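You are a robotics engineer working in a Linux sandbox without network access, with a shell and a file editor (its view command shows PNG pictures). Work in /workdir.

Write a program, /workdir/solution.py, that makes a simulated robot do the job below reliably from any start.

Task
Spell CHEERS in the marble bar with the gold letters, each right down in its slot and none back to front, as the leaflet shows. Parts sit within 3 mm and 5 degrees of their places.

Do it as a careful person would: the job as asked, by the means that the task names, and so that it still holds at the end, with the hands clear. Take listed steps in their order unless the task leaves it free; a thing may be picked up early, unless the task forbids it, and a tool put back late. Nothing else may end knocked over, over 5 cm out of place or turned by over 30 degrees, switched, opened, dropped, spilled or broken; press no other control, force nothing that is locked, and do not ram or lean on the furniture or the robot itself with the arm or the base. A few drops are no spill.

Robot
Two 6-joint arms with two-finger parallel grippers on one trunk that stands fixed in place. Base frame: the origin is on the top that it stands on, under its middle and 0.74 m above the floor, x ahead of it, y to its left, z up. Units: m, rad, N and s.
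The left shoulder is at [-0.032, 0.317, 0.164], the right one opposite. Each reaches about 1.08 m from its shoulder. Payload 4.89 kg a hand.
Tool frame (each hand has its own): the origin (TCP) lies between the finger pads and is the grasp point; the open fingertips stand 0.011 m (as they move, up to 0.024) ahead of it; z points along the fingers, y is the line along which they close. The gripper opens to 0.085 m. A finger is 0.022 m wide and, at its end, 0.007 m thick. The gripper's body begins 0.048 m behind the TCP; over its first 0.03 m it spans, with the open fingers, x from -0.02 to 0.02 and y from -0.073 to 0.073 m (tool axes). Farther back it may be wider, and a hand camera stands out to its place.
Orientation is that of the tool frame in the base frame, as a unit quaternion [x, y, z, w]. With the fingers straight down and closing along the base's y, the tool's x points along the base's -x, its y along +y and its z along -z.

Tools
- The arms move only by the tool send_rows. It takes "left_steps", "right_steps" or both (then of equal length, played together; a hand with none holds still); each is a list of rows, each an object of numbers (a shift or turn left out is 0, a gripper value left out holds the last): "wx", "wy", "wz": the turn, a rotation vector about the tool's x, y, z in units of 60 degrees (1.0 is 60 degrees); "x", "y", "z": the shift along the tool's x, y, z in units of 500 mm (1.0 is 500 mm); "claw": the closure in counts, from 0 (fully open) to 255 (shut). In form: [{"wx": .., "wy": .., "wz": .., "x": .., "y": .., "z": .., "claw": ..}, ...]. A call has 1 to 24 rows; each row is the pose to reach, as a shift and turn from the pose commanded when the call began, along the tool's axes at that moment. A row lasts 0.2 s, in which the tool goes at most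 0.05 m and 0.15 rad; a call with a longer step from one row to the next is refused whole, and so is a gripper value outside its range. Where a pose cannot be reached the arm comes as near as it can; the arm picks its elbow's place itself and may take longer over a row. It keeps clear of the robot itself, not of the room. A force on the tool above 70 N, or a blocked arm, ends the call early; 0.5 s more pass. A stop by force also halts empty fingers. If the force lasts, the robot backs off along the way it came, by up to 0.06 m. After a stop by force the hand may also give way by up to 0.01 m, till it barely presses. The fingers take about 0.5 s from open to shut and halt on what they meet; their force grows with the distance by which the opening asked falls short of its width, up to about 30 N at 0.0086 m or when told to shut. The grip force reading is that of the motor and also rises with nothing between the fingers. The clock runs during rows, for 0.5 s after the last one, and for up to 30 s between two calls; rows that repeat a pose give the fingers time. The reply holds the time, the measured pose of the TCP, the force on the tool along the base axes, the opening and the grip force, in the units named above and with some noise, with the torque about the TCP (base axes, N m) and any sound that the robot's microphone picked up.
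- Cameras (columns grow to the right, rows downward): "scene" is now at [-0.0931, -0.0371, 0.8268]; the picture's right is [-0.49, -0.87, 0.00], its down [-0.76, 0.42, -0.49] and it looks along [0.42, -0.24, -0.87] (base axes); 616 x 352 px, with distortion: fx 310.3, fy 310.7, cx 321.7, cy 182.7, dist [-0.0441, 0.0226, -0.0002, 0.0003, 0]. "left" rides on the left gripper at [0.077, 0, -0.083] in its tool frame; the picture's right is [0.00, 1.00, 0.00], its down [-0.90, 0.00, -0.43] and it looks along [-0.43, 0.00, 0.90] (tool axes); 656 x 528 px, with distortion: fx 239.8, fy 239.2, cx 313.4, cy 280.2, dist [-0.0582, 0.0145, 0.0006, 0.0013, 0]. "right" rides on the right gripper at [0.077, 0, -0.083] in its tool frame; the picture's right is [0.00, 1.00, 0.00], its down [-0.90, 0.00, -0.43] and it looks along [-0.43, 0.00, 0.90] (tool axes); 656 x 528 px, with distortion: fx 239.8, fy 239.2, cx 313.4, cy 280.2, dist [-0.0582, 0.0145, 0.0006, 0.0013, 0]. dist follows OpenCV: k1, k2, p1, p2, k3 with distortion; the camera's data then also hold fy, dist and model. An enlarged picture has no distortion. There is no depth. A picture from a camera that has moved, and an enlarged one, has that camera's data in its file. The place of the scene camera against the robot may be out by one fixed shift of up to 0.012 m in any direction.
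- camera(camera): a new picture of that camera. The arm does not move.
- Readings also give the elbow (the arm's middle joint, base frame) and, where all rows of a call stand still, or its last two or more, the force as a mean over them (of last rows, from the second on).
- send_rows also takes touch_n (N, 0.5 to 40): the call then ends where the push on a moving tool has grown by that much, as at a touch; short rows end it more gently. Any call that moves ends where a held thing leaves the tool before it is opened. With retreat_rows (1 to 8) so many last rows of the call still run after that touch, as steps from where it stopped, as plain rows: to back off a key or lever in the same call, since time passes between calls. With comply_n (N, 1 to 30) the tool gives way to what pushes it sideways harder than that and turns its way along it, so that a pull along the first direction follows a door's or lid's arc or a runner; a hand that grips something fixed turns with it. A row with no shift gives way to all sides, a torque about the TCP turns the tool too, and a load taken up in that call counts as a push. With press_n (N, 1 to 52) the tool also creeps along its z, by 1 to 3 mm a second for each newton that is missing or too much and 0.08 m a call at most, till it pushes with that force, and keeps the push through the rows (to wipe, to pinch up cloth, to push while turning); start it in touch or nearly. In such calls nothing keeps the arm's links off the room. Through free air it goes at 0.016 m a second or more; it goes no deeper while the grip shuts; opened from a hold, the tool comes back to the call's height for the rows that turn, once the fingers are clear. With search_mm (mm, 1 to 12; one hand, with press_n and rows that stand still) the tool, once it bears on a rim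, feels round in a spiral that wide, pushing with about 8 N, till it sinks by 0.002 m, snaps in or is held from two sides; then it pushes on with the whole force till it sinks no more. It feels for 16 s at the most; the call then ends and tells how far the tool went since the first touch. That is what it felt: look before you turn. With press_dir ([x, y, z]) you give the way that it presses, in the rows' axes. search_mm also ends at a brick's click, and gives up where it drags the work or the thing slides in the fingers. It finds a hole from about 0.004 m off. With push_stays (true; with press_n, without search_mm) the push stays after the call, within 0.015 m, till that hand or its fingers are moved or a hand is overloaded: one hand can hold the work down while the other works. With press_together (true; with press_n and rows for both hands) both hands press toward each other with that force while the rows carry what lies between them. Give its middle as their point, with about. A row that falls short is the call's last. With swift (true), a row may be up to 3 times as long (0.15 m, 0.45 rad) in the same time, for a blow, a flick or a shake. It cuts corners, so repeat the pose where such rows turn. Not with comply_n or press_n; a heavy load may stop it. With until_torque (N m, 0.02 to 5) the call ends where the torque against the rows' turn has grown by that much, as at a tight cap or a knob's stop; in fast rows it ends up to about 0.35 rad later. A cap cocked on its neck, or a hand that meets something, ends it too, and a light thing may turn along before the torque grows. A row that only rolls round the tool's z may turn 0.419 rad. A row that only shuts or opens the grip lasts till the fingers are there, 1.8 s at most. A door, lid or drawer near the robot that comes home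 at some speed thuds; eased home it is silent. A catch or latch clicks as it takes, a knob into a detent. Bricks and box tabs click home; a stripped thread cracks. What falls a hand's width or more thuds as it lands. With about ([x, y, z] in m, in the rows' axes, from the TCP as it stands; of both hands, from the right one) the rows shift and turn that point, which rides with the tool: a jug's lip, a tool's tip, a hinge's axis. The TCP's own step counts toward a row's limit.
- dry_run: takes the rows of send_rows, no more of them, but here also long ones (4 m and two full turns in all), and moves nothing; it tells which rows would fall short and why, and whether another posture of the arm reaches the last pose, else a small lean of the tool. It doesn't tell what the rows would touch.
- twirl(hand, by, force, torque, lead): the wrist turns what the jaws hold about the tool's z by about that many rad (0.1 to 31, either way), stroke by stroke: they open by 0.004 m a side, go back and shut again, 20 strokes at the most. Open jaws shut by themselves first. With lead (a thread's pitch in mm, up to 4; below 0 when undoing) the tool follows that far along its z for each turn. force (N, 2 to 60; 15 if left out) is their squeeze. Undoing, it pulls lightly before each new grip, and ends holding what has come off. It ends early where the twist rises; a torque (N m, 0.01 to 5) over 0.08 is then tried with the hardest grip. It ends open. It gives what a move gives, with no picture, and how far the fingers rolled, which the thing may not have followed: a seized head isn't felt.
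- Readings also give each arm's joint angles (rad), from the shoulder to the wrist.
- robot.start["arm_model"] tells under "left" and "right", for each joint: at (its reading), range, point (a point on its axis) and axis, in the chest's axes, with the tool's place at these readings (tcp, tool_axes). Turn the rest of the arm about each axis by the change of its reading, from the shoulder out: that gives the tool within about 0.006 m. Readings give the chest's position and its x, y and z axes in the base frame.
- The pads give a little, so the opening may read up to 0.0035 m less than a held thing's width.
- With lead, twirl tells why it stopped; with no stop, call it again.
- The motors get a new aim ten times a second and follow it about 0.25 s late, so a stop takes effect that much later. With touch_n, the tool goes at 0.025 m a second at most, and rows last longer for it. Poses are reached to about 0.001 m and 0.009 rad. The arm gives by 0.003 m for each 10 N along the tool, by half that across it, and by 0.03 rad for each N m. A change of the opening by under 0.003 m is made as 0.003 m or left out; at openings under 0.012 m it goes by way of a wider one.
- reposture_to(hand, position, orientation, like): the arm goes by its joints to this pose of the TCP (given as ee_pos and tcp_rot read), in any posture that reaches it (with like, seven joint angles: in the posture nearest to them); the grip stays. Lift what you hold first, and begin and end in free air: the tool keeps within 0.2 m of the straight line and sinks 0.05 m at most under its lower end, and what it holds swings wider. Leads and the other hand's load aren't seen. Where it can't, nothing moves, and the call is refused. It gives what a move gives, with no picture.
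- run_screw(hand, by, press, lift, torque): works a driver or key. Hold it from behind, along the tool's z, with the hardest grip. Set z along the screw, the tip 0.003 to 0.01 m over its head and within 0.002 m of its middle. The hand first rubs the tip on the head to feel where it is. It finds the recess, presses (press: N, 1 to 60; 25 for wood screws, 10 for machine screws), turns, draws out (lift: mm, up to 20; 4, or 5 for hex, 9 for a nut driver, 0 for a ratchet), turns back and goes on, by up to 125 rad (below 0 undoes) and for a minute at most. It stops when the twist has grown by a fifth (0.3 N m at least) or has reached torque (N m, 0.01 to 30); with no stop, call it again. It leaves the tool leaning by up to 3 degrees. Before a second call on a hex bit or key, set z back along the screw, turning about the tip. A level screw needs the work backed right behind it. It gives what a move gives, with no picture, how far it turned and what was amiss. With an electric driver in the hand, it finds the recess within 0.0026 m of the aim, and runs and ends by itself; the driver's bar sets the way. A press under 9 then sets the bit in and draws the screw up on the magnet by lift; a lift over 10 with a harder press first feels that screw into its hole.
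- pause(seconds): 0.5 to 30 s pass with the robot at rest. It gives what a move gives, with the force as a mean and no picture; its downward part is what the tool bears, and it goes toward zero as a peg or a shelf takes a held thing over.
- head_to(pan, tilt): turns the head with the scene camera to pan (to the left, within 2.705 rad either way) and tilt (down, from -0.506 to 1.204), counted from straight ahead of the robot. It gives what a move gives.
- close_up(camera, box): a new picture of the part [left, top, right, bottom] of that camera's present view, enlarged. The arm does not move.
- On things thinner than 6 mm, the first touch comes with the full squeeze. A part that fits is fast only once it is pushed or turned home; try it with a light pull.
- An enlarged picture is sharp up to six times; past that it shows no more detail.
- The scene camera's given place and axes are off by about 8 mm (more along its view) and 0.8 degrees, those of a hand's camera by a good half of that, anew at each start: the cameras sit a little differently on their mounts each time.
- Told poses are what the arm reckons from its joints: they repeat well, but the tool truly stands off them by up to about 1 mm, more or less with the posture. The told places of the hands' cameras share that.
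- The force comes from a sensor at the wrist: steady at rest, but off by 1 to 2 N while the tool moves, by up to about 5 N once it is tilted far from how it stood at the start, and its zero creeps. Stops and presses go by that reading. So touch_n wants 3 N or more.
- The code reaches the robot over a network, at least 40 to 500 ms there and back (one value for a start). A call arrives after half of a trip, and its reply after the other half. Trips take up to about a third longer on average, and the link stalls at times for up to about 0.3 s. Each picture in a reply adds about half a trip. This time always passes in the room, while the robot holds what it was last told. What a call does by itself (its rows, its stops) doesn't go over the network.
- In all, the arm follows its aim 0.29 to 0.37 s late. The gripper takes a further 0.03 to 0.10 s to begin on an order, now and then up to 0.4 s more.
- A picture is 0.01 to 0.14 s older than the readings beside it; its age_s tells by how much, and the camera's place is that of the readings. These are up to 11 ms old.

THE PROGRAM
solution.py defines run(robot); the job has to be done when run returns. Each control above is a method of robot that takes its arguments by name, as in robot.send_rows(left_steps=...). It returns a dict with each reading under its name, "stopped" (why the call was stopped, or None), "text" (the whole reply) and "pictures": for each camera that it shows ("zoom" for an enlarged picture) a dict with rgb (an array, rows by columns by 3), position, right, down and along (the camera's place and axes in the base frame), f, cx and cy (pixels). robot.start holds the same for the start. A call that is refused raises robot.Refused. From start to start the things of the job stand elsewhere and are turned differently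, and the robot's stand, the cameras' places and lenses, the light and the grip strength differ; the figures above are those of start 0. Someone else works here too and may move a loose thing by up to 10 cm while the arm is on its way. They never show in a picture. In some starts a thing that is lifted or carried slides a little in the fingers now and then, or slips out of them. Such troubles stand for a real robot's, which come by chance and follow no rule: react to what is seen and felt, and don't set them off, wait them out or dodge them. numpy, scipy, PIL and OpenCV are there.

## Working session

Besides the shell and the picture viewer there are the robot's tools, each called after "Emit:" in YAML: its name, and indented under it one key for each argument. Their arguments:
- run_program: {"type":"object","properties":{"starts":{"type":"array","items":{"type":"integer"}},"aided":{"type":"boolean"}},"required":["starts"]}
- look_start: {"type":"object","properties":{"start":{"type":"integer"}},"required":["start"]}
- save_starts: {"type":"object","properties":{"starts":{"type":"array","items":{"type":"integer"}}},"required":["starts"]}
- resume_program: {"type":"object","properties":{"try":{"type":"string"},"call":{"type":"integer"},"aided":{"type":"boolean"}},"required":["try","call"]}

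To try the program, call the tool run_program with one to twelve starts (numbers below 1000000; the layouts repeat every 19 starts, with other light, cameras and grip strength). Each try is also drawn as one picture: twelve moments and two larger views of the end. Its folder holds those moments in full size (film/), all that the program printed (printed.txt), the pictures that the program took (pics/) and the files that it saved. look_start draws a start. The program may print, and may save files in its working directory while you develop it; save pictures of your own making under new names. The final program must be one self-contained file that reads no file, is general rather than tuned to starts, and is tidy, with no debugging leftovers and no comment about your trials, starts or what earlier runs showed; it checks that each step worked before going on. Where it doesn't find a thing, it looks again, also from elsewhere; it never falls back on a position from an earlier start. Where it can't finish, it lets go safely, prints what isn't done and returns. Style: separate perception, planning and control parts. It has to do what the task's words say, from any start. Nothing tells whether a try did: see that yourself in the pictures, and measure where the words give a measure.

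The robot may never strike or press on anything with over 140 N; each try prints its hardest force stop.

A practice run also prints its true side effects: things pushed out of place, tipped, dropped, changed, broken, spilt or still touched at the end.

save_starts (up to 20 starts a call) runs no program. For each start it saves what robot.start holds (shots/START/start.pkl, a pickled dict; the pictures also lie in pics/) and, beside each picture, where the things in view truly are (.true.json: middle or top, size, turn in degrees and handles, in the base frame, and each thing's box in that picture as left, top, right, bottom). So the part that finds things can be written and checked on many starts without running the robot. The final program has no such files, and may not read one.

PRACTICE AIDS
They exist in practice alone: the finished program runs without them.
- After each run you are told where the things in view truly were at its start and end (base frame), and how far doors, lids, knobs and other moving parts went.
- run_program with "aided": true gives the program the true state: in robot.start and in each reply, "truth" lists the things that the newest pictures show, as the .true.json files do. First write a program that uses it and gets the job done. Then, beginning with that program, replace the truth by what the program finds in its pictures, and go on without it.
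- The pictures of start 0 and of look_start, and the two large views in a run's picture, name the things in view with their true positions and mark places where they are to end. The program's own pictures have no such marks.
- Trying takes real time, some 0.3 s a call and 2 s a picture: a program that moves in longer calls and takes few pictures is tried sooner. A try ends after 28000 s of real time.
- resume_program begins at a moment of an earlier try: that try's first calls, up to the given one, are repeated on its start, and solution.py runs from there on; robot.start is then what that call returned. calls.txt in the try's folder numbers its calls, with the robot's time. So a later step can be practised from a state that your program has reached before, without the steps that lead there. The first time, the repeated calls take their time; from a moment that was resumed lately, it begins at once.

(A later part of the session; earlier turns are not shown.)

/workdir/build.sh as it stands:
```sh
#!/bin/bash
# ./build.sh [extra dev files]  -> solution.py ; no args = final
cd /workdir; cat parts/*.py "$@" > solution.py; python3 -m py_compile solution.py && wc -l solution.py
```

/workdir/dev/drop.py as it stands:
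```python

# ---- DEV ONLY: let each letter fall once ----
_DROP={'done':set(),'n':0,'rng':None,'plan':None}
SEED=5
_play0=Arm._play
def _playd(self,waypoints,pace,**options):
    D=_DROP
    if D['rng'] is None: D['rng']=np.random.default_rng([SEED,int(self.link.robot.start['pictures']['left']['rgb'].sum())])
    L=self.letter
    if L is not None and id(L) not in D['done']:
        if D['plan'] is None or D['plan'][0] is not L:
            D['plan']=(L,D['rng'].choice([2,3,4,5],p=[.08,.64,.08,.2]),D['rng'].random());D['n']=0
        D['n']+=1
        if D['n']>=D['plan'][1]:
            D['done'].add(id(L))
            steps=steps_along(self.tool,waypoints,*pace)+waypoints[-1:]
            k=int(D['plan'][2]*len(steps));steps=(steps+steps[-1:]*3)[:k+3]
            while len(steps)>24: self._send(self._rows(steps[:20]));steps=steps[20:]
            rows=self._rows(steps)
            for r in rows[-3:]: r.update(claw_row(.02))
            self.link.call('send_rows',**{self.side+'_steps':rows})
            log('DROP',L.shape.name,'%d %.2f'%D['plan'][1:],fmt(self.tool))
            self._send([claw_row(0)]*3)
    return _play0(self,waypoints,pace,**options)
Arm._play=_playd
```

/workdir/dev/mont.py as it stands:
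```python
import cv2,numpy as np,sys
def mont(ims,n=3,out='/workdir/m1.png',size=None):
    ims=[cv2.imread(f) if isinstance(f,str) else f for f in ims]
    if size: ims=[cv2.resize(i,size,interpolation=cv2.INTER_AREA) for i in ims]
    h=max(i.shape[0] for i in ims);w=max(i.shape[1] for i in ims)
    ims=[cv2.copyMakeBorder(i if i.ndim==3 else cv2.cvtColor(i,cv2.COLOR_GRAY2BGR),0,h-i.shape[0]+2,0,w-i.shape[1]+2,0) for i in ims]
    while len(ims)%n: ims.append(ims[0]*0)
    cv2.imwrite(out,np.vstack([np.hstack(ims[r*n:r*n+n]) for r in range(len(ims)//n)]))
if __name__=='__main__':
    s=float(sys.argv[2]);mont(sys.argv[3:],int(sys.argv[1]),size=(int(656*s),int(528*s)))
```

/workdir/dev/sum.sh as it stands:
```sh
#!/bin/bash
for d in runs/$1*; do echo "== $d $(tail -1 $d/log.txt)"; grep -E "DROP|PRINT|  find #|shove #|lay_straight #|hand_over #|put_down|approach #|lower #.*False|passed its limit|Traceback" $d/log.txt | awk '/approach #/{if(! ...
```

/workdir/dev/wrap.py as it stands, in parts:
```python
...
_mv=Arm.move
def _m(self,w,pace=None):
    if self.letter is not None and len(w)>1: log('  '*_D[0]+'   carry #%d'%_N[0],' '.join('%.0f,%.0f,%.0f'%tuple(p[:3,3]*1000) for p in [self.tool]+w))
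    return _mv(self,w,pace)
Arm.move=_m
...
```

Emit:
run_program:
  starts: [341,343,346,348,354]
  aided: true

```text
start 341: the program ran to its end; ended at 59 s after 34 calls; force stops 0; side effects: none; picture: runs/029_start341/film.png
truly, at the start (base frame, m): marble bar middle [0.204, -0.272, 0.014], turned -88.0 degrees; c-shaped letter middle [0.29, -0.48, 0.054], turned -90.0 degrees; h-shaped letter middle [0.29, -0.556, 0.055], turned -90.0 degrees; e-shaped letter middle [0.29, -0.024, 0.055], turned -90.0 degrees; e-shaped letter middle [0.29, -0.328, 0.055], turned 90.0 degrees; r-shaped letter middle [0.29, -0.176, 0.055], turned -90.0 degrees; s-shaped letter middle [0.29, -0.1, 0.054], turned 90.0 degrees; sign leaflet middle [0.58, -0.193, 0.133], turned -98.0 degrees; t-shaped letter middle [0.29, -0.252, 0.055], turned -90.0 degrees; flute bowl middle [0.24, 0.202, 0.076], turned -90.0 degrees; flute bowl middle [0.285, 0.274, 0.076], turned -90.0 degrees
truly, at the end (base frame, m): marble bar middle [0.152, -0.083, 0.014], turned -80.0 degrees; c-shaped letter middle [0.29, -0.48, 0.054], turned -90.0 degrees; h-shaped letter middle [0.29, -0.556, 0.055], turned -90.0 degrees; e-shaped letter middle [0.29, -0.024, 0.055], turned -90.0 degrees; e-shaped letter middle [0.29, -0.328, 0.055], turned 90.0 degrees; r-shaped letter middle [0.29, -0.176, 0.055], turned -90.0 degrees; s-shaped letter middle [0.29, -0.1, 0.054], turned 90.0 degrees; flute leaflet middle [0.539, 0.47, 0.133], turned -90.0 degrees; flute bowl middle [0.285, 0.274, 0.076], turned -90.0 degrees; flute bowl middle [0.24, 0.202, 0.076], turned -90.0 degrees; flute bowl middle [0.195, 0.276, 0.076], turned -90.0 degrees
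BUG n.py", line 1896, in g
    try: r=f(*a,**k)
           ~^^^^^^^^
  File "solution.py", line 1596, in drag_bar
    arm.withdraw()
    ~~~~~~~~~~~~^^
  File "solution.py", line 1381, in withdraw
    self.move([self.tool @ shift(z=-APPROACH)], SLOW, slack=APPROACH / 2)
    ~~~~~~~~~^^^^^^^^^^^^^^^^^^^^^^^^^^^^^^^^^^^^^^^^^^^^^^^^^^^^^^^^^^^^
TypeError: _m() got an unexpected keyword argument 'slack'

BUG ution.py", line 1489, in back_off
    step(arm)
    ~~~~^^^^^
  File "solution.py", line 1480, in stand_clear
    arm.withdraw()
    ~~~~~~~~~~~~^^
  File "solution.py", line 1381, in withdraw
    self.move([self.tool @ shift(z=-APPROACH)], SLOW, slack=APPROACH / 2)
    ~~~~~~~~~^^^^^^^^^^^^^^^^^^^^^^^^^^^^^^^^^^^^^^^^^^^^^^^^^^^^^^^^^^^^
TypeError: _m() got an unexpected keyword argument 'slack'

Not done: the letter C is not in slot 1.
Not done: the letter H is not in slot 2.
Not done: the letter E is not in slot 3.
Not done: the letter E is not in slot 4.
Not done: the letter R is not in slot 5.
Not done: the letter S is not in slot 6.

start 343: the program ran to its end; ended at 69 s after 34 calls; force stops 0; side effects: none; picture: runs/029_start343/film.png
truly, at the start (base frame, m): marble bar middle [0.201, -0.301, 0.014], turned -82.0 degrees; c-shaped letter middle [0.29, -0.48, 0.054], turned -90.0 degrees; h-shaped letter middle [0.29, -0.556, 0.055], turned -90.0 degrees; e-shaped letter middle [0.29, -0.024, 0.055], turned -90.0 degrees; e-shaped letter middle [0.29, -0.328, 0.055], turned 90.0 degrees; r-shaped letter middle [0.29, -0.176, 0.055], turned -90.0 degrees; s-shaped letter middle [0.29, -0.1, 0.054], turned 90.0 degrees; t-shaped letter middle [0.29, -0.252, 0.055], turned -90.0 degrees; flute bowl middle [0.24, 0.202,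 0.076], turned -90.0 degrees; flute bowl middle [0.285, 0.274, 0.076], turned -90.0 degrees
truly, at the end (base frame, m): marble bar middle [0.154, -0.084, 0.014], turned -80.0 degrees; c-shaped letter middle [0.29, -0.48, 0.054], turned -90.0 degrees; h-shaped letter middle [0.29, -0.556, 0.055], turned -90.0 degrees; e-shaped letter middle [0.29, -0.024, 0.055], turned -90.0 degrees; e-shaped letter middle [0.29, -0.328, 0.055], turned 90.0 degrees; r-shaped letter middle [0.29, -0.176, 0.055], turned -90.0 degrees; s-shaped letter middle [0.29, -0.1, 0.054], turned 90.0 degrees; flute leaflet middle [0.539, 0.47, 0.133], turned -90.0 degrees; flute bowl middle [0.285, 0.274, 0.076], turned -90.0 degrees
BUG n.py", line 1896, in g
    try: r=f(*a,**k)
           ~^^^^^^^^
  File "solution.py", line 1596, in drag_bar
    arm.withdraw()
    ~~~~~~~~~~~~^^
  File "solution.py", line 1381, in withdraw
    self.move([self.tool @ shift(z=-APPROACH)], SLOW, slack=APPROACH / 2)
    ~~~~~~~~~^^^^^^^^^^^^^^^^^^^^^^^^^^^^^^^^^^^^^^^^^^^^^^^^^^^^^^^^^^^^
TypeError: _m() got an unexpected keyword argument 'slack'

BUG ution.py", line 1489, in back_off
    step(arm)
    ~~~~^^^^^
  File "solution.py", line 1480, in stand_clear
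    arm.withdraw()
    ~~~~~~~~~~~~^^
  File "solution.py", line 1381, in withdraw
    self.move([self.tool @ shift(z=-APPROACH)], SLOW, slack=APPROACH / 2)
    ~~~~~~~~~^^^^^^^^^^^^^^^^^^^^^^^^^^^^^^^^^^^^^^^^^^^^^^^^^^^^^^^^^^^^
TypeError: _m() got an unexpected keyword argument 'slack'

Not done: the letter C is not in slot 1.
Not done: the letter H is not in slot 2.
Not done: the letter E is not in slot 3.
Not done: the letter E is not in slot 4.
Not done: the letter R is not in slot 5.
Not done: the letter S is not in slot 6.

start 346: the program ran to its end; ended at 65 s after 35 calls; force stops 0; side effects: none; picture: runs/029_start346/film.png
truly, at the start (base frame, m): marble bar middle [0.2, -0.347, 0.014], turned -92.0 degrees; c-shaped letter middle [0.29, -0.53, 0.054], turned -90.0 degrees; h-shaped letter middle [0.29, -0.606, 0.055], turned -90.0 degrees; e-shaped letter middle [0.29, -0.074, 0.055], turned -90.0 degrees; e-shaped letter middle [0.29, -0.378, 0.055], turned 90.0 degrees; r-shaped letter middle [0.29, -0.226, 0.055], turned -90.0 degrees; s-shaped letter middle [0.29, -0.15, 0.054], turned 90.0 degrees; flute bowl middle [0.24, 0.152, 0.076], turned -90.0 degrees; flute bowl middle [0.285, 0.224, 0.076], turned -90.0 degrees
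truly, at the end (base frame, m): marble bar middle [0.147, -0.085, 0.014], turned -83.0 degrees; c-shaped letter middle [0.29, -0.53, 0.054], turned -90.0 degrees; h-shaped letter middle [0.29, -0.606, 0.055], turned -90.0 degrees; e-shaped letter middle [0.29, -0.074, 0.055], turned -90.0 degrees; e-shaped letter middle [0.29, -0.378, 0.055], turned 90.0 degrees; r-shaped letter middle [0.29, -0.226, 0.055], turned -90.0 degrees; s-shaped letter middle [0.29, -0.15, 0.054], turned 90.0 degrees; flute leaflet middle [0.539, 0.42, 0.133], turned -90.0 degrees; flute bowl middle [0.285, 0.224, 0.076], turned -90.0 degrees; flute bowl middle [0.24, 0.152, 0.076], turned -90.0 degrees; flute bowl middle [0.195, 0.226, 0.076], turned -90.0 degrees
BUG n.py", line 1896, in g
    try: r=f(*a,**k)
           ~^^^^^^^^
  File "solution.py", line 1596, in drag_bar
    arm.withdraw()
    ~~~~~~~~~~~~^^
  File "solution.py", line 1381, in withdraw
    self.move([self.tool @ shift(z=-APPROACH)], SLOW, slack=APPROACH / 2)
    ~~~~~~~~~^^^^^^^^^^^^^^^^^^^^^^^^^^^^^^^^^^^^^^^^^^^^^^^^^^^^^^^^^^^^
TypeError: _m() got an unexpected keyword argument 'slack'

BUG ution.py", line 1489, in back_off
    step(arm)
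    ~~~~^^^^^
  File "solution.py", line 1480, in stand_clear
    arm.withdraw()
    ~~~~~~~~~~~~^^
  File "solution.py", line 1381, in withdraw
    self.move([self.tool @ shift(z=-APPROACH)], SLOW, slack=APPROACH / 2)
    ~~~~~~~~~^^^^^^^^^^^^^^^^^^^^^^^^^^^^^^^^^^^^^^^^^^^^^^^^^^^^^^^^^^^^
TypeError: _m() got an unexpected keyword argument 'slack'

Not done: the letter C is not in slot 1.
Not done: the letter H is not in slot 2.
Not done: the letter E is not in slot 3.
Not done: the letter E is not in slot 4.
Not done: the letter R is not in slot 5.
Not done: the letter S is not in slot 6.

start 348: the program ran to its end; ended at 62 s after 34 calls; force stops 0; side effects: none; picture: runs/029_start348/film.png
truly, at the start (base frame, m): marble bar middle [0.177, -0.266, 0.014], turned -92.0 degrees; c-shaped letter middle [0.29, -0.48, 0.054], turned -90.0 degrees; h-shaped letter middle [0.29, -0.556, 0.055], turned -90.0 degrees; e-shaped letter middle [0.29, -0.024, 0.055], turned -90.0 degrees; e-shaped letter middle [0.29, -0.328, 0.055], turned 90.0 degrees; r-shaped letter middle [0.29, -0.176, 0.055], turned -90.0 degrees; s-shaped letter middle [0.29, -0.1, 0.054], turned 90.0 degrees; t-shaped letter middle [0.29, -0.252, 0.055], turned -90.0 degrees; flute bowl middle [0.24, 0.202, 0.076], turned -90.0 degrees; sign leaflet middle [0.526, -0.33, 0.133], turned -106.0 degrees; flute bowl middle [0.285, 0.274, 0.076], turned -90.0 degrees
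truly, at the end (base frame, m): marble bar middle [0.142, -0.088, 0.014], turned -84.0 degrees; c-shaped letter middle [0.29, -0.48, 0.054], turned -90.0 degrees; h-shaped letter middle [0.29, -0.556, 0.055], turned -90.0 degrees; e-shaped letter middle [0.29, -0.024, 0.055], turned -90.0 degrees; e-shaped letter middle [0.29, -0.328, 0.055], turned 90.0 degrees; r-shaped letter middle [0.29, -0.176, 0.055], turned -90.0 degrees; s-shaped letter middle [0.29, -0.1, 0.054], turned 90.0 degrees; flute leaflet middle [0.539, 0.47, 0.133], turned -90.0 degrees; flute bowl middle [0.24, 0.202, 0.076], turned -90.0 degrees; flute bowl middle [0.195, 0.276, 0.076], turned -90.0 degrees
BUG n.py", line 1896, in g
    try: r=f(*a,**k)
           ~^^^^^^^^
  File "solution.py", line 1596, in drag_bar
    arm.withdraw()
    ~~~~~~~~~~~~^^
  File "solution.py", line 1381, in withdraw
    self.move([self.tool @ shift(z=-APPROACH)], SLOW, slack=APPROACH / 2)
    ~~~~~~~~~^^^^^^^^^^^^^^^^^^^^^^^^^^^^^^^^^^^^^^^^^^^^^^^^^^^^^^^^^^^^
TypeError: _m() got an unexpected keyword argument 'slack'

BUG ution.py", line 1489, in back_off
    step(arm)
    ~~~~^^^^^
  File "solution.py", line 1480, in stand_clear
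    arm.withdraw()
    ~~~~~~~~~~~~^^
  File "solution.py", line 1381, in withdraw
    self.move([self.tool @ shift(z=-APPROACH)], SLOW, slack=APPROACH / 2)
    ~~~~~~~~~^^^^^^^^^^^^^^^^^^^^^^^^^^^^^^^^^^^^^^^^^^^^^^^^^^^^^^^^^^^^
TypeError: _m() got an unexpected keyword argument 'slack'

Not done: the letter C is not in slot 1.
Not done: the letter H is not in slot 2.
Not done: the letter E is not in slot 3.
Not done: the letter E is not in slot 4.
Not done: the letter R is not in slot 5.
Not done: the letter S is not in slot 6.

start 354: the program ran to its end; ended at 67 s after 35 calls; force stops 0; side effects: none; picture: runs/029_start354/film.png
truly, at the start (base frame, m): marble bar middle [0.193, -0.357, 0.014], turned -100.0 degrees; c-shaped letter middle [0.29, -0.53, 0.054], turned -90.0 degrees; h-shaped letter middle [0.29, -0.606, 0.055], turned -90.0 degrees; e-shaped letter middle [0.29, -0.074, 0.055], turned -90.0 degrees; e-shaped letter middle [0.29, -0.378, 0.055], turned 90.0 degrees; r-shaped letter middle [0.29, -0.226, 0.055], turned -90.0 degrees; s-shaped letter middle [0.29, -0.15, 0.054], turned 90.0 degrees; flute bowl middle [0.24, 0.152, 0.076], turned -90.0 degrees; flute bowl middle [0.285, 0.224, 0.076], turned -90.0 degrees; t-shaped letter middle [0.29, -0.302, 0.055], turned -90.0 degrees; sign leaflet middle [0.59, -0.406, 0.133], turned -83.0 degrees
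truly, at the end (base frame, m): marble bar middle [0.141, -0.084, 0.014], turned -84.0 degrees; c-shaped letter middle [0.29, -0.53, 0.054], turned -90.0 degrees; h-shaped letter middle [0.29, -0.606, 0.055], turned -90.0 degrees; e-shaped letter middle [0.29, -0.074, 0.055], turned -90.0 degrees; e-shaped letter middle [0.29, -0.378, 0.055], turned 90.0 degrees; r-shaped letter middle [0.29, -0.226, 0.055], turned -90.0 degrees; s-shaped letter middle [0.29, -0.15, 0.054], turned 90.0 degrees; flute leaflet middle [0.539, 0.42, 0.133], turned -90.0 degrees; flute bowl middle [0.24, 0.152, 0.076], turned -90.0 degrees
BUG n.py", line 1896, in g
    try: r=f(*a,**k)
           ~^^^^^^^^
  File "solution.py", line 1596, in drag_bar
    arm.withdraw()
    ~~~~~~~~~~~~^^
  File "solution.py", line 1381, in withdraw
    self.move([self.tool @ shift(z=-APPROACH)], SLOW, slack=APPROACH / 2)
    ~~~~~~~~~^^^^^^^^^^^^^^^^^^^^^^^^^^^^^^^^^^^^^^^^^^^^^^^^^^^^^^^^^^^^
TypeError: _m() got an unexpected keyword argument 'slack'

BUG ution.py", line 1489, in back_off
    step(arm)
    ~~~~^^^^^
  File "solution.py", line 1480, in stand_clear
    arm.withdraw()
    ~~~~~~~~~~~~^^
  File "solution.py", line 1381, in withdraw
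    self.move([self.tool @ shift(z=-APPROACH)], SLOW, slack=APPROACH / 2)
    ~~~~~~~~~^^^^^^^^^^^^^^^^^^^^^^^^^^^^^^^^^^^^^^^^^^^^^^^^^^^^^^^^^^^^
TypeError: _m() got an unexpected keyword argument 'slack'

Not done: the letter C is not in slot 1.
Not done: the letter H is not in slot 2.
Not done: the letter E is not in slot 3.
Not done: the letter E is not in slot 4.
Not done: the letter R is not in slot 5.
Not done: the letter S is not in slot 6.
```

```bash
cd /workdir; python dev/gs.py 029 | cut -c1-150; for d in runs/029*; do echo $d $(tail -1 $d/log.txt) drops $(grep -c DROP $d/log.txt) finds $(grep -c " find #" $d/log.txt) shoves $(grep -c "shove #" $d/log.txt); done
```

```text
runs/029_start341 real 40 cpu 2 clock 58.9 drops 0 finds 0 shoves 0
runs/029_start343 real 48 cpu 3 clock 68.7 drops 0 finds 0 shoves 0
runs/029_start346 real 45 cpu 2 clock 65.1 drops 0 finds 0 shoves 0
runs/029_start348 real 43 cpu 2 clock 61.8 drops 0 finds 0 shoves 0
runs/029_start354 real 47 cpu 2 clock 66.7 drops 0 finds 0 shoves 0
```

```bash
cd /workdir && sed -i 's/^def _m(self,w,pace=None):/def _m(self,w,pace=None,**k):/; s/return _mv(self,w,pace)/return _mv(self,w,pace,**k)/' dev/wrap.py && ./build.sh dev/wrap.py dev/drop.py
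```

```text
1980 solution.py
```

Emit:
run_program:
  starts: [341,343,346,348,354]
  aided: true

```text
start 341: the program ran to its end; ended at 2559 s after 1269 calls; force stops 0; side effects: sign e1 is still touched; picture: runs/030_start341/film.png
truly, at the start (base frame, m): marble bar middle [0.204, -0.272, 0.014], turned -88.0 degrees; c-shaped letter middle [0.29, -0.48, 0.054], turned -90.0 degrees; h-shaped letter middle [0.29, -0.556, 0.055], turned -90.0 degrees; e-shaped letter middle [0.29, -0.024, 0.055], turned -90.0 degrees; e-shaped letter middle [0.29, -0.328, 0.055], turned 90.0 degrees; r-shaped letter middle [0.29, -0.176, 0.055], turned -90.0 degrees; s-shaped letter middle [0.29, -0.1, 0.054], turned 90.0 degrees; sign leaflet middle [0.58, -0.193, 0.133], turned -98.0 degrees; t-shaped letter middle [0.29, -0.252, 0.055], turned -90.0 degrees; flute bowl middle [0.24, 0.202, 0.076], turned -90.0 degrees; flute bowl middle [0.285, 0.274, 0.076], turned -90.0 degrees
truly, at the end (base frame, m): marble bar middle [0.123, -0.085, 0.014], turned -89.0 degrees; c-shaped letter middle [0.119, 0.08, 0.058], turned -89.0 degrees; h-shaped letter middle [0.245, -0.035, 0.021], turned 8.0 degrees; e-shaped letter middle [0.193, -0.062, 0.007], turned -166.0 degrees; e-shaped letter middle [0.124, -0.118, 0.059], turned -89.0 degrees; r-shaped letter middle [0.125, -0.184, 0.059], turned -89.0 degrees; s-shaped letter middle [0.208, -0.214, 0.007], turned 164.0 degrees; flute bowl middle [0.24, 0.202, 0.076], turned -90.0 degrees; t-shaped letter middle [0.29, -0.252, 0.055], turned -90.0 degrees; flute bowl middle [0.195, 0.276, 0.076], turned -90.0 degrees; flute bowl middle [0.285, 0.274, 0.076], turned -90.0 degrees; flute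 leaflet middle [0.539, 0.47, 0.133], turned -90.0 degrees; o-shaped letter middle [0.29, -0.404, 0.054], turned -90.0 degrees; sign leaflet middle [0.58, -0.193, 0.133], turned -98.0 degrees
Trouble: the letter C slipped out of the fingers.
Trouble: the letter H slipped out of the fingers.
Trouble: the letter E slipped out of the fingers.
Trouble: the letter E slipped out of the fingers.
Trouble: the letter R slipped out of the fingers.
Trouble: the letter S slipped out of the fingers.
Trouble: there is no clear way to the slot.
Trouble: the hands found no way to meet.
Trouble: the fingers met something beside the letter S.
Trouble: the fingers met something beside the letter S.
Trouble: the fingers met something beside the letter S.
Trouble: the fingers met something beside the letter S.
Trouble: the fingers met something beside the letter S.
Trouble: the fingers met something beside the letter S.
Trouble: the fingers met something beside the letter S.
Trouble: the fingers met something beside the letter S.
Trouble: the fingers shut to 0.000 m instead of 0.014 m.
Trouble: the letter S could not be got into its slot.
Trouble: the fingers shut to 0.000 m instead of 0.014 m.
Trouble: the fingers shut to 0.000 m instead of 0.014 m.
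Trouble: the fingers shut to 0.000 m instead of 0.014 m.
Trouble: the fingers met something beside the letter S.
Trouble: the fingers met something beside the letter S.
Trouble: the right arm has no clear way to its parking place.
Trouble: the right arm has no clear way to its parking place.
Trouble: the right arm has no clear way to its parking place.
Trouble: the right arm has no clear way to its parking place.
Not done: the letter S is not in slot 6.

start 343: the program ran to its end; ended at 2024 s after 1001 calls; force stops 0; side effects: none; picture: runs/030_start343/film.png
truly, at the start (base frame, m): marble bar middle [0.201, -0.301, 0.014], turned -82.0 degrees; c-shaped letter middle [0.29, -0.48, 0.054], turned -90.0 degrees; h-shaped letter middle [0.29, -0.556, 0.055], turned -90.0 degrees; e-shaped letter middle [0.29, -0.024, 0.055], turned -90.0 degrees; e-shaped letter middle [0.29, -0.328, 0.055], turned 90.0 degrees; r-shaped letter middle [0.29, -0.176, 0.055], turned -90.0 degrees; s-shaped letter middle [0.29, -0.1, 0.054], turned 90.0 degrees; t-shaped letter middle [0.29, -0.252, 0.055], turned -90.0 degrees; flute bowl middle [0.24, 0.202, 0.076], turned -90.0 degrees; flute bowl middle [0.285, 0.274, 0.076], turned -90.0 degrees
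truly, at the end (base frame, m): marble bar middle [0.071, -0.133, 0.014], turned -100.0 degrees; c-shaped letter middle [0.099, 0.03, 0.058], turned -100.0 degrees; h-shaped letter middle [0.088, -0.035, 0.059], turned -100.0 degrees; e-shaped letter middle [0.043, -0.295, 0.059], turned -100.0 degrees; e-shaped letter middle [0.065, -0.165, 0.059], turned -100.0 degrees; r-shaped letter middle [0.219, -0.198, 0.026], turned -90.0 degrees; s-shaped letter middle [0.199, -0.124, 0.007], turned -54.0 degrees; flute leaflet middle [0.539, 0.47, 0.133], turned -90.0 degrees; flute bowl middle [0.285, 0.274, 0.076], turned -90.0 degrees; flute bowl middle [0.24, 0.202, 0.076], turned -90.0 degrees; flute bowl middle [0.195, 0.276, 0.076], turned -90.0 degrees
Trouble: the letter C slipped out of the fingers.
Trouble: the fingers met something beside the letter C.
Trouble: the letter H slipped out of the fingers.
Trouble: the letter E slipped out of the fingers.
Trouble: the letter E slipped out of the fingers.
Trouble: the letter R slipped out of the fingers.
Trouble: the letter S slipped out of the fingers.
Trouble: the hands found no way to meet.
Trouble: the letter S does not sit well.
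Trouble: the hands found no way to meet.
Trouble: the right arm did not get there: stopped in row 3 (right hand): the arm was blocked (upper arm on something outside); the commanded pose is now the measured one.
Trouble: the right arm did not get there: stopped in row 6 (right hand): the arm was blocked (upper arm on something outside); the commanded pose is now the measured one.
Trouble: the right arm did not get there: stopped in row 7 (right hand): the arm was blocked (upper arm on something outside); the commanded pose is now the measured one.
Not done: the letter S is not in slot 6.

start 346: the program ran to its end; ended at 1503 s after 775 calls; force stops 0; side effects: none; picture: runs/030_start346/film.png
truly, at the start (base frame, m): marble bar middle [0.2, -0.347, 0.014], turned -92.0 degrees; c-shaped letter middle [0.29, -0.53, 0.054], turned -90.0 degrees; h-shaped letter middle [0.29, -0.606, 0.055], turned -90.0 degrees; e-shaped letter middle [0.29, -0.074, 0.055], turned -90.0 degrees; e-shaped letter middle [0.29, -0.378, 0.055], turned 90.0 degrees; r-shaped letter middle [0.29, -0.226, 0.055], turned -90.0 degrees; s-shaped letter middle [0.29, -0.15, 0.054], turned 90.0 degrees; flute bowl middle [0.24, 0.152, 0.076], turned -90.0 degrees; flute bowl middle [0.285, 0.224, 0.076], turned -90.0 degrees
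truly, at the end (base frame, m): 
Trouble: the letter C slipped out of the fingers.
Trouble: the letter E slipped out of the fingers.
Trouble: the letter E slipped out of the fingers.
Trouble: the letter R slipped out of the fingers.
Trouble: the other hand cannot see the slot.
Trouble: the letter S slipped out of the fingers.
Trouble: the hands found no way to meet.
Trouble: the robot refused send_rows: row 1 steps farther than a row can; nothing moved.
Trouble: the left arm has no clear way to its parking place.
Trouble: the left arm has no clear way to its parking place.
Trouble: the left arm did not get there: out of reach.
Trouble: the left arm has no clear way to its parking place.
Trouble: the left arm did not get there: out of reach.
Trouble: the left arm has no clear way to its parking place.
Trouble: the left arm has no clear way to its parking place.
Trouble: the left arm did not get there: out of reach.
Trouble: the left arm has no clear way to its parking place.
Trouble: the left arm did not get there: out of reach.
Trouble: the left arm has no clear way to its parking place.
Not done: the letter S is not in slot 6.

start 348: the program ran to its end; ended at 1867 s after 963 calls; force stops 0; side effects: none; picture: runs/030_start348/film.png
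truly, at the start (base frame, m): marble bar middle [0.177, -0.266, 0.014], turned -92.0 degrees; c-shaped letter middle [0.29, -0.48, 0.054], turned -90.0 degrees; h-shaped letter middle [0.29, -0.556, 0.055], turned -90.0 degrees; e-shaped letter middle [0.29, -0.024, 0.055], turned -90.0 degrees; e-shaped letter middle [0.29, -0.328, 0.055], turned 90.0 degrees; r-shaped letter middle [0.29, -0.176, 0.055], turned -90.0 degrees; s-shaped letter middle [0.29, -0.1, 0.054], turned 90.0 degrees; t-shaped letter middle [0.29, -0.252, 0.055], turned -90.0 degrees; flute bowl middle [0.24, 0.202, 0.076], turned -90.0 degrees; sign leaflet middle [0.526, -0.33, 0.133], turned -106.0 degrees; flute bowl middle [0.285, 0.274, 0.076], turned -90.0 degrees
truly, at the end (base frame, m): marble bar middle [0.125, -0.087, 0.014], turned -89.0 degrees; c-shaped letter middle [0.123, 0.078, 0.058], turned -90.0 degrees; h-shaped letter middle [0.123, 0.012, 0.059], turned 90.0 degrees; e-shaped letter middle [0.124, -0.054, 0.059], turned -89.0 degrees; e-shaped letter middle [0.126, -0.12, 0.059], turned -90.0 degrees; r-shaped letter middle [0.126, -0.186, 0.059], turned -89.0 degrees; s-shaped letter middle [0.128, -0.252, 0.058], turned -89.0 degrees; sign leaflet middle [0.526, -0.33, 0.133], turned -106.0 degrees; flute leaflet middle [0.539, 0.47, 0.133], turned -90.0 degrees; t-shaped letter middle [0.29, -0.252, 0.055], turned -90.0 degrees; flute bowl middle [0.285, 0.274, 0.076], turned -90.0 degrees; o-shaped letter middle [0.29, -0.404, 0.054], turned -90.0 degrees; flute bowl middle [0.24, 0.202, 0.076], turned -90.0 degrees; flute bowl middle [0.195, 0.276, 0.076], turned -90.0 degrees
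Trouble: the letter C slipped out of the fingers.
Trouble: the letter C slipped out of the fingers.
Trouble: the letter C slipped out of the fingers.
Trouble: the letter C slipped out of the fingers.
Trouble: the letter H slipped out of the fingers.
Trouble: the letter E slipped out of the fingers.
Trouble: the letter E slipped out of the fingers.
Trouble: the letter R slipped out of the fingers.
Trouble: the letter S slipped out of the fingers.

start 354: the program ran to its end; ended at 2058 s after 1033 calls; force stops 0; side effects: none; picture: runs/030_start354/film.png
truly, at the start (base frame, m): marble bar middle [0.193, -0.357, 0.014], turned -100.0 degrees; c-shaped letter middle [0.29, -0.53, 0.054], turned -90.0 degrees; h-shaped letter middle [0.29, -0.606, 0.055], turned -90.0 degrees; e-shaped letter middle [0.29, -0.074, 0.055], turned -90.0 degrees; e-shaped letter middle [0.29, -0.378, 0.055], turned 90.0 degrees; r-shaped letter middle [0.29, -0.226, 0.055], turned -90.0 degrees; s-shaped letter middle [0.29, -0.15, 0.054], turned 90.0 degrees; flute bowl middle [0.24, 0.152, 0.076], turned -90.0 degrees; flute bowl middle [0.285, 0.224, 0.076], turned -90.0 degrees; t-shaped letter middle [0.29, -0.302, 0.055], turned -90.0 degrees; sign leaflet middle [0.59, -0.406, 0.133], turned -83.0 degrees
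truly, at the end (base frame, m): marble bar middle [0.126, -0.086, 0.014], turned -89.0 degrees; c-shaped letter middle [0.124, 0.079, 0.058], turned -89.0 degrees; h-shaped letter middle [0.124, 0.013, 0.059], turned -89.0 degrees; e-shaped letter middle [0.125, -0.054, 0.059], turned -89.0 degrees; e-shaped letter middle [0.127, -0.12, 0.059], turned -89.0 degrees; r-shaped letter middle [0.127, -0.186, 0.059], turned -89.0 degrees; s-shaped letter middle [0.128, -0.252, 0.058], turned -90.0 degrees; flute leaflet middle [0.539, 0.42, 0.133], turned -90.0 degrees; t-shaped letter middle [0.29, -0.302, 0.055], turned -90.0 degrees; sign leaflet middle [0.59, -0.406, 0.133], turned -83.0 degrees; flute bowl middle [0.285, 0.224, 0.076], turned -90.0 degrees; flute bowl middle [0.24, 0.152, 0.076], turned -90.0 degrees; o-shaped letter middle [0.29, -0.454, 0.054], turned -90.0 degrees; flute bowl middle [0.195, 0.226, 0.076], turned -90.0 degrees
Trouble: the letter C slipped out of the fingers.
Trouble: the letter H slipped out of the fingers.
Trouble: the letter H is not where it was.
Trouble: the letter E slipped out of the fingers.
Trouble: the letter E slipped out of the fingers.
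Trouble: the letter R slipped out of the fingers.
Trouble: the letter S slipped out of the fingers.
Trouble: the fingers met something beside the letter S.
Trouble: the fingers met something beside the letter S.
Trouble: the fingers met something beside the letter S.
Trouble: the fingers met something beside the letter S.
Trouble: the fingers met something beside the letter S.
Trouble: the fingers met something beside the letter S.
Trouble: the fingers met something beside the letter S.
Trouble: the fingers met something beside the letter S.
```

```bash
cd /workdir; python dev/gs.py 030 | cut -c1-150; for d in runs/030*; do echo $d $(tail -1 $d/log.txt) drops $(grep -c DROP $d/log.txt) finds $(grep -c " find #" $d/log.txt) shoves $(grep -c "shove #" $d/log.txt); done
```

```text
('13', 0, 'flat') ok 2 []
('14', 0, 'prop') ok 7 ['met:341', 'met:341', 'met:341', 'met:341', 'met:341', 'met:341', 'met:341', 'met:341', 'SHUT:341', 'SHUT:341', 'SHUT:341', 'S
('24', -17, 'flat') ok 0 ['met:354', 'met:354']
('24', -17, 'prop') ok 1 ['notthere:354']
('24', 0, 'flat') ok 11 ['met:343', 'met:354', 'met:354']
('24', 0, 'prop') ok 1 []
('24', 17, 'flat') ok 0 ['met:354', 'met:354']
('24', 17, 'prop') ok 1 []
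('24', 32, 'flat') ok 1 ['met:354', 'met:354']
('24', 32, 'prop') ok 1 []
('56', -17, 'prop') ok 2 []
('56', 0, 'flat') ok 1 []
('56', 17, 'flat') ok 0 ['SLIP:348']
('56', 32, 'prop') ok 0 ['SLIP:348']
runs/030_start341 real 2267 cpu 345 clock 2558.6 drops 6 finds 27 shoves 5
runs/030_start343 real 1895 cpu 116 clock 2024.0 drops 6 finds 14 shoves 1
runs/030_start346 real 1503 cpu 201 clock 1503.3 drops 6 finds 11 shoves 3
runs/030_start348 real 1692 cpu 123 clock 1867.0 drops 6 finds 12 shoves 2
runs/030_start354 real 1731 cpu 171 clock 2057.5 drops 6 finds 17 shoves 2
```

```bash
cd /workdir; for s in 341 343; do dev/sum.sh 030_start$s 165 | awk '/DROP S/{p=1} p' | grep -v "lay_straight.*False" | head -22; echo; done
```

```text
DROP S 3 0.17 (218 -115 132 | 173 -11 128)
PRINT #603 the letter S slipped out of the fingers.
find #607-625  S(124 -55 50 | -4 -56 -78) TRUE e [0.123, -0.052, 0.059] -88.0, 0}
approach #625-628 right S(124 -55 50 | -4 -56 -78) G14(0 0 56 | 180 22 0)] -> True 
PRINT #645 there is no clear way to the slot.
put_down #645-650 right] 
find #653-669  S(203 -112 51 | -4 79 -4) TRUE h [0.254, -0.114, 0.062] 0.0, 54}
approach #672-676 left S(203 -112 51 | -4 79 -4) G14(-7 0 1 | -180 -79 -0)] -> True 
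!! hand_over #705 Trouble('the hands found no way to meet')
PRINT #705 the hands found no way to meet.
put_down #705-710 left] 
find #712-730  S(267 -85 35 | 131 48 -73) TRUE h [0.248, -0.065, 0.025] 49.0, 105}
approach #733-736 left S(267 -85 35 | 131 48 -73) G14(-29 0 1 | -0 -59 180)] -> True 
PRINT #741 the fingers met something beside the letter S.
find #744-762  S(224 -147 -3 | -53 -45 -25) TRUE e [0.208, -0.122, 0.007] -143.0, 90}
shove #762-768 S(211 -113 -3 | -53 -45 -25)] -> True 
find #772-789  S(221 -59 36 | 143 53 46) TRUE e [0.201, -0.085, 0.007] -153.0, 90}
approach #791-796 right S(221 -59 36 | 143 53 46) G14(0 0 -8 | -0 -42 180)] -> True 
PRINT #801 the fingers met something beside the letter S.
find #806-824  S(206 -49 13 | 33 -68 106) TRUE h [0.244, -0.055, 0.023] 28.0, 100}
approach #827-830 left S(206 -49 13 | 33 -68 106) G14(19 0 1 | 180 71 -0)] -> True 
PRINT #835 the fingers met something beside the letter S.

DROP S 3 0.52 (220 -149 132 | -175 -5 -154)
PRINT #777 the letter S slipped out of the fingers.
find #781-799  S(126 -46 58 | 153 84 -115) TRUE h [0.122, 0.013, 0.059] -89.0, 0}
approach #802-805 left S(126 -46 58 | 153 84 -115) G14(-8 0 1 | -0 -85 -180)] -> True 
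!! hand_over #834 Trouble('the hands found no way to meet')
PRINT #834 the hands found no way to meet.
put_down #834-839 left] 
find #842-858  S(219 -248 21 | 0 42 90) TRUE e [0.219, -0.227, 0.041] 90.0, 47}
approach #858-861 right S(219 -248 21 | 0 42 90) G14(0 0 56 | 180 -22 -0)] -> True 
PRINT #893 the letter S does not sit well.
find #898-908  S(124 -181 59 | -178 72 -87) TRUE r [0.126, -0.185, 0.059] -88.0, 0}
approach #908-909 left S(124 -181 59 | -178 72 -87) G14(-7 0 1 | -0 -72 -180)] -> False 
approach #909-910 left S(124 -181 59 | -178 72 -87) G14(-7 0 1 | 0 72 0)] -> False 
approach #910-913 left S(124 -181 59 | -178 72 -87) G14(-8 0 1 | -0 -89 -180)] -> True 
!! hand_over #940 Trouble('the hands found no way to meet')
PRINT #940 the hands found no way to meet.
put_down #940-945 left] 
find #947-964  S(219 -196 26 | -3 81 86) TRUE r [0.219, -0.198, 0.026] -90.0, 94}
!! approach #987 Trouble('the right arm did not get there: stopped in row 3 (right hand): the arm was blocked (upper arm on something outside); the commanded pose is
PRINT #987 the right arm did not get there: stopped in row 3 (right hand): the arm was blocked (upper arm on something outside); the commanded pose is now the measur
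PRINT #992 the right arm did not get there: stopped in row 6 (right hand): the arm was blocked (upper arm on something outside); the commanded pose is now the measur
PRINT #998 the right arm did not get there: stopped in row 7 (right hand): the arm was blocked (upper arm on something outside); the commanded pose is now the measur
```

```bash
cd /workdir && for s in 346 354; do dev/sum.sh 030_start$s 165 | awk '/DROP S/{p=1} p' | grep -v "lay_straight.*False" | head -16; echo; done
```

```text
DROP S 4 0.84 (184 -252 117 | 179 -22 -89)
PRINT #694 the letter S slipped out of the fingers.
find #701-713  S(125 -169 56 | 13 75 104) TRUE e [0.127, -0.12, 0.059] -89.0, 0}
shove #713-719 S(129 -173 56 | 13 75 104)] -> True 
find #721-736  S(126 -65 53 | 0 81 91) TRUE e [0.127, -0.054, 0.059] -89.0, 0}
approach #736-739 left S(126 -65 53 | 0 81 91) G14(-7 0 1 | -180 -81 -0)] -> True 
!! hand_over #767 Trouble('the hands found no way to meet')
PRINT #767 the hands found no way to meet.
!! put_down #768 Trouble('the robot refused send_rows: row 1 steps farther than a row can; nothing moved')
PRINT #768 the robot refused send_rows: row 1 steps farther than a row can; nothing moved.
PRINT #768 the left arm has no clear way to its parking place.
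PRINT #768 the left arm has no clear way to its parking place.
!! put_down #771 Trouble('the left arm did not get there: out of reach')
PRINT #771 the left arm did not get there: out of reach.
PRINT #771 the left arm has no clear way to its parking place.
PRINT #772 the left arm did not get there: out of reach.

DROP S 3 0.09 (219 -155 131 | 176 -18 105)
PRINT #617 the letter S slipped out of the fingers.
find #621-638  S(236 -203 18 | 91 -27 3) TRUE s [0.239, -0.232, 0.018] 3.0, 92}
shove #638-647 S(236 -239 18 | 91 -27 3)] -> True 
find #649-667  S(237 -235 7 | 90 0 0) TRUE s [0.237, -0.264, 0.007] 0.0, 90}
approach #670-674 left S(237 -235 7 | 90 0 0) G24(0 18 -14 | 90 90 0)] -> True 
PRINT #679 the fingers met something beside the letter S.
find #683-701  S(237 -235 7 | 90 -0 -0) TRUE s [0.237, -0.264, 0.007] 0.0, 90}
approach #704-707 left S(237 -235 7 | 90 -0 -0) G24(0 18 -14 | 90 -90 0)] -> True 
PRINT #712 the fingers met something beside the letter S.
find #715-733  S(237 -235 7 | 90 0 0) TRUE s [0.237, -0.264, 0.007] 0.0, 90}
approach #736-740 left S(237 -235 7 | 90 0 0) G24(0 20 -21 | 0 72 -90)] -> True 
PRINT #745 the fingers met something beside the letter S.
find #749-767  S(237 -235 7 | 90 0 0) TRUE s [0.237, -0.264, 0.007] 0.0, 90}
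approach #770-773 left S(237 -235 7 | 90 0 0) G24(0 20 -21 | 0 -72 90)] -> True 
PRINT #778 the fingers met something beside the letter S.
```

```bash
cd /workdir && for s in 341 343 346 354; do echo "== $s"; grep -E "track_bar|find_bar|gold_lumps|find_loose|DROP" runs/030_start$s/log.txt | awk '/DROP R/{p=1} p' | head -12 | sed -E 's/^ +//' | cut -c1-170; done
```

```text
== 341
DROP R 3 0.22 (218.4 -178.5 132.3 | 179.9 -11.5 -88.9)
find_bar #514-514  -> (122.4 -85.5 28.0 | 0.0 0.0 -88.4) 
gold_lumps #514-514  -> [[ 0.1917 -0.1579  0.0282]] 
find_loose #514-514  -> [(223.0 -172.4 13.9 | 71.5 -6.5 -108.2) 0.9693] 
track_bar #565-565 [J V565 4] -> True (122.5 -85.2 28.0 | 0.0 0.0 -88.5)TRUE m [0.124, -0.085, 0.014] {'yaw': -89.0, 'tilt': 0}
DROP S 3 0.17 (218.2 -115.5 132.3 | 173.7 -11.6 128.9)
find_bar #625-625  -> (575.8 -37.1 28.0 | 0.0 0.0 -162.3) 
gold_lumps #625-625  -> [[ 0.1064 -0.0294  0.0499] [ 0.2071 -0.2101  0.0219]] 
find_loose #625-625  -> [(124.4 -55.2 50.4 | -4.2 -56.2 -78.9) 0.735] 
track_bar #642-642 [J V642 5] -> False (575.8 -37.1 28.0 | 0.0 0.0 -162.3)TRUE m [0.124, -0.085, 0.014] {'yaw': -89.0, 'tilt': 0}
find_bar #645-645  -> (503.6 -267.1 28.0 | 0.0 0.0 -40.5) 
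find_bar #669-669  -> (123.0 -85.1 28.0 | 0.0 0.0 -88.4) 
== 343
DROP R 4 0.80 (181.9 -185.1 116.6 | -179.7 -11.6 -88.6)
find_bar #688-688  -> (124.9 -85.4 28.0 | 0.0 0.0 -89.0) 
gold_lumps #688-688  -> [[ 0.1746 -0.1801  0.0303]] 
find_loose #688-688  -> [(203.1 -182.7 14.8 | 62.3 0.1 -90.1) 0.9726] 
track_bar #738-738 [J V738 4] -> True (125.1 -86.8 28.0 | 0.0 0.0 -88.9)TRUE m [0.124, -0.086, 0.014] {'yaw': -89.0, 'tilt': 0}
DROP S 3 0.52 (220.2 -149.8 132.6 | -175.1 -5.7 -154.9)
find_bar #799-799  -> (578.4 -73.6 28.0 | 0.0 0.0 -162.7) 
gold_lumps #799-799  -> [[ 0.1195 -0.0414  0.0485]] 
find_loose #799-799  -> [(126.2 -46.7 58.0 | 153.4 84.8 -115.8) 0.7036] 
find_bar #858-858  -> (124.8 -86.2 28.0 | 0.0 0.0 -89.1) 
gold_lumps #858-858  -> [[ 0.2188 -0.2279  0.0453] [ 0.1865 -0.1503  0.0324] [ 0.3838 -0.4119  0.0477]] 
find_loose #858-858  -> [(219.3 -248.5 21.1 | 0.0 42.9 90.2) 0.9751] 
== 346
DROP R 3 0.76 (182.6 -186.2 128.6 | 179.6 -11.4 -89.6)
find_bar #528-528  -> (126.2 -86.4 28.0 | 0.0 0.0 -89.1) 
gold_lumps #528-528  -> [[ 0.1773 -0.1246  0.0257]] 
find_loose #528-528  -> [(177.0 -156.6 25.1 | 92.3 -42.2 177.8) 0.9449] 
find_bar #553-553  -> (126.5 -86.5 28.0 | 0.0 0.0 -89.1) 
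gold_lumps #553-553  -> [[ 0.1898 -0.1272  0.0248]] 
find_loose #553-553  -> [(190.5 -158.7 20.8 | 91.1 -30.3 -178.8) 0.9854] 
track_bar #603-603 [J V603 4] -> True (126.3 -86.7 28.0 | 0.0 0.0 -89.1)TRUE m [0.127, -0.087, 0.014] {'yaw': -89.0, 'tilt': 0}
find_bar #628-628  -> (126.4 -87.2 28.0 | 0.0 0.0 -89.3) 
gold_lumps #628-628  -> [[ 0.221  -0.16    0.0508]] 
find_loose #628-628  -> [(220.5 -161.2 17.9 | 0.0 -0.1 -88.9) 0.9739] 
track_bar #645-645 [J V645 4] -> True (126.4 -87.6 28.0 | 0.0 0.0 -89.2)TRUE m [0.127, -0.087, 0.014] {'yaw': -89.0, 'tilt': 0}
== 354
DROP R 3 0.83 (183.8 -185.9 128.1 | -179.9 -11.2 -89.1)
find_bar #529-529  -> None 
gold_lumps #529-529  -> [[ 0.1607 -0.1907  0.0356]] 
find_loose #529-529  -> [(189.3 -195.7 35.5 | 90.0 0.4 -94.1) 0.854] 
track_bar #579-579 [J V579 4] -> True (126.0 -87.4 28.0 | 0.0 0.0 -89.2)TRUE m [0.126, -0.086, 0.014] {'yaw': -89.0, 'tilt': 0}
DROP S 3 0.09 (219.6 -155.2 131.4 | 176.2 -18.6 105.5)
find_bar #638-638  -> (125.3 -87.8 28.0 | 0.0 0.0 -88.9) 
gold_lumps #638-638  -> [[ 0.2411 -0.2317  0.0239]] 
find_loose #638-638  -> [(236.9 -203.4 18.9 | 91.7 -27.0 3.5) 0.8758] 
find_bar #667-667  -> (125.3 -87.8 28.0 | 0.0 0.0 -89.0) 
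gold_lumps #667-667  -> [[ 0.2386 -0.2661  0.0209]] 
find_loose #667-667  -> [(237.1 -235.8 7.0 | 90.0 0.0 0.0) 0.9412] 
```

```bash
cd /workdir && awk '/DROP S/{p=1} p' runs/030_start346/log.txt | grep -E "find_bar|gold_lumps|find_loose|DROP|@76[5-9]|feel #76|carry #76|find_in_hand" | head -16 | sed -E 's/^ +//' | cut -c1-260; echo; grep -E "@679|feel #678|@712|feel #711|@745|feel #744" runs/030_start354/log.txt | sed -E "s/^ +//; s/\[.stopped in row[^\"]*\"//" | cut -c1-220;  dev/sum.sh 030_start354 165 | tail -7; cat dev/lib.py
```

```text
DROP S 4 0.84 (184.0 -252.3 117.6 | 179.9 -22.2 -89.7)
find_bar #713-713  -> (793.9 -69.3 28.0 | 0.0 0.0 -146.5) 
gold_lumps #713-713  -> [[ 0.1396 -0.1475  0.0531]] 
find_loose #713-713  -> [(125.3 -169.6 56.3 | 13.3 75.9 104.1) 0.7575] 
find_bar #736-736  -> (731.4 -48.5 28.0 | 0.0 0.0 -177.4) 
gold_lumps #736-736  -> [[ 0.1269 -0.0544  0.0597] [ 0.1713 -0.2523  0.031 ]] 
find_loose #736-736  -> [(126.9 -65.9 53.5 | 0.8 81.7 91.9) 0.8881] 
find_in_hand #764-764  -> [(-2.9 -0.2 -31.0 | 0.0 -30.9 -179.8) 0.9359] 
@768 send_rows {'touch_n': 4} ["left hand out of reach, approached as far as the arm can: row 12 (row 12: the arm would meet the robot's body; short by 0.003 m and 0.0 rad)", 'F [0.4, 2.5, -0.2] T [-0.25, 0.0, 0.01] w 0.0139 at [0.2308, 0.0216, 0.1116]']
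!! feel #768 Trouble('the robot refused send_rows: row 1 steps farther than a row can; nothing moved')
find_bar #768-768  -> None 
@769 send_rows {'touch_n': 4} ["left hand out of reach, approached as far as the arm can: row 1 (row 1: the arm would meet the robot's body; short by 0.005 m and 0.0 rad)", 'F [0.5, 2.5, -0.3] T [-0.25, 0.01, -0.02] w 0.0139 at [0.2308, 0.0216, 0.1118]']
feel #768-769 [left (230.8 21.6 8.2 | 179.5 -52.3 -89.1) 4] -> False (230.8 21.6 111.8 | 179.5 -52.3 -89.1) F [ 0.5  2.5 -0.3]
find_bar #772-772  -> None 

@679 send_rows {'touch_n': 6} , 'F [-1.6, 1.1, -0.4] T [-0.21, 0.16, -0.03] w 0.0323 at [0.2359, -0.2207, 0.0372]']
feel #678-679 [left (237.0 -220.3 25.5 | -180.0 -0.0 89.7) 6] -> True (235.9 -220.7 37.2 | 179.7 -0.3 89.4) F [-1.6  1.1 -0.4]
@712 send_rows {'touch_n': 6} , 'F [0.1, 0.6, 0.8] T [-0.18, 0.04, -0.02] w 0.0327 at [0.2378, -0.2202, 0.0409]']
feel #711-712 [left (237.3 -220.3 25.5 | 180.0 0.0 -90.3) 6] -> True (237.8 -220.2 40.9 | -180.0 -0.2 -90.3) F [0.1 0.6 0.8]
@745 send_rows {'touch_n': 6} , 'F [-1.9, 0.2, -1.7] T [-0.17, 0.23, -0.03] w 0.0323 at [0.2365, -0.2111, 0.0378]']
feel #744-745 [left (236.9 -213.3 27.7 | -180.0 17.2 89.9) 6] -> True (236.5 -211.1 37.8 | 179.9 17.2 89.7) F [-1.9  0.2 -1.7]
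find #912-930  S(237 -235 7 | 90 0 -0) TRUE s [0.237, -0.264, 0.007] 0.0, 90}
lay_straight #930-930 S(237 -235 7 | 90 0 -0)] -> False 
shove #930-940 S(210 -174 7 | 90 0 -0)] -> True 
find #943-960  S(214 -176 7 | 90 -0 -1) TRUE s [0.213, -0.206, 0.007] -2.0, 90}
approach #963-966 left S(214 -176 7 | 90 -0 -1) G24(0 18 -14 | 90 90 0)] -> True 
approach #990-994 right S(217 18 220 | 47 15 16) G14(0 0 56 | 180 -22 -0)] -> True 
hand_over #977-1007 left (128 -252 28 | 0 0 -89)] -> right 
import sys,glob,json,time,pickle
sys.path[:0]=['/workdir/dev','/workdir']
for _f in sorted(glob.glob('/workdir/parts/*.py')): exec(compile(open(_f).read(),_f,'exec'))
from mont import mont
np.set_printoptions(precision=4,suppress=True,linewidth=170)
def pic(f):
    f=f.replace('.png','');p=json.load(open(f+'.json'));p['rgb']=cv2.imread(f+'.png')[:,:,::-1].copy();return p
def view(f,cam=None):
    p=pic(f);v=View(p,cam or Camera(p));v.rgb=p['rgb'];return v
def overlay(v,items,floor=-1,k=1):
    im=cv2.resize(v.rgb[:,:,::-1],None,fx=k,fy=k,interpolation=cv2.INTER_CUBIC)
    for shape,place in items:
        m,low=silhouette(v,shape,place,floor,k)
        cv2.drawContours(im,cv2.findContours(m,cv2.RETR_LIST,cv2.CHAIN_APPROX_NONE)[0],-1,(255,0,0),1,offset=tuple(int(a) for a in low*k+(k-1)//2))
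    return im
def fmt(T):
    return '(%.1f %.1f %.1f | %.1f %.1f %.1f)'%(*T[:3,3]*1000,*Rotation.from_matrix(T[:3,:3]).as_euler('xyz',degrees=True))
class Run:
    def __init__(s,name):
        s.d='/workdir/runs/'+name+'/'
        calls=[int(l.split()[0]) for l in open(s.d+'calls.txt') if l.split()[-1] in('camera','close_up')]
        files=sorted((f for f in glob.glob(s.d+'pics/*.png') if '/000_' not in f),key=lambda f:int(f.split('/')[-1].split('_')[0]))
        s.f=dict(zip(calls,files));s.cams={}
        try:
            for k,(c,m) in pickle.load(open(s.d+'cams.pkl','rb')).items():
                cam=Camera.__new__(Camera);cam.cast=c;cam.mount_error=m;s.cams[k]=cam
        except FileNotFoundError: pass
    def side(s,n):
        while 'zoom' in s.f.get(n,'zoom'): n-=1
        return 'left' if 'left' in s.f[n] else 'right'
    def view(s,n,side=None): return view(s.f[n],s.cams[side or s.side(n)])
def ev(v):
    e=v.evidence;return np.dstack([np.clip(-e,0,1)*160,np.clip(e,0,1)*255,np.clip(e,0,1)*255]).astype(np.uint8)
def P(x,y,z,a,b,c): return pose(Rotation.from_euler('xyz',(a,b,c),degrees=True).as_matrix(),np.array((x,y,z))/1000)
```

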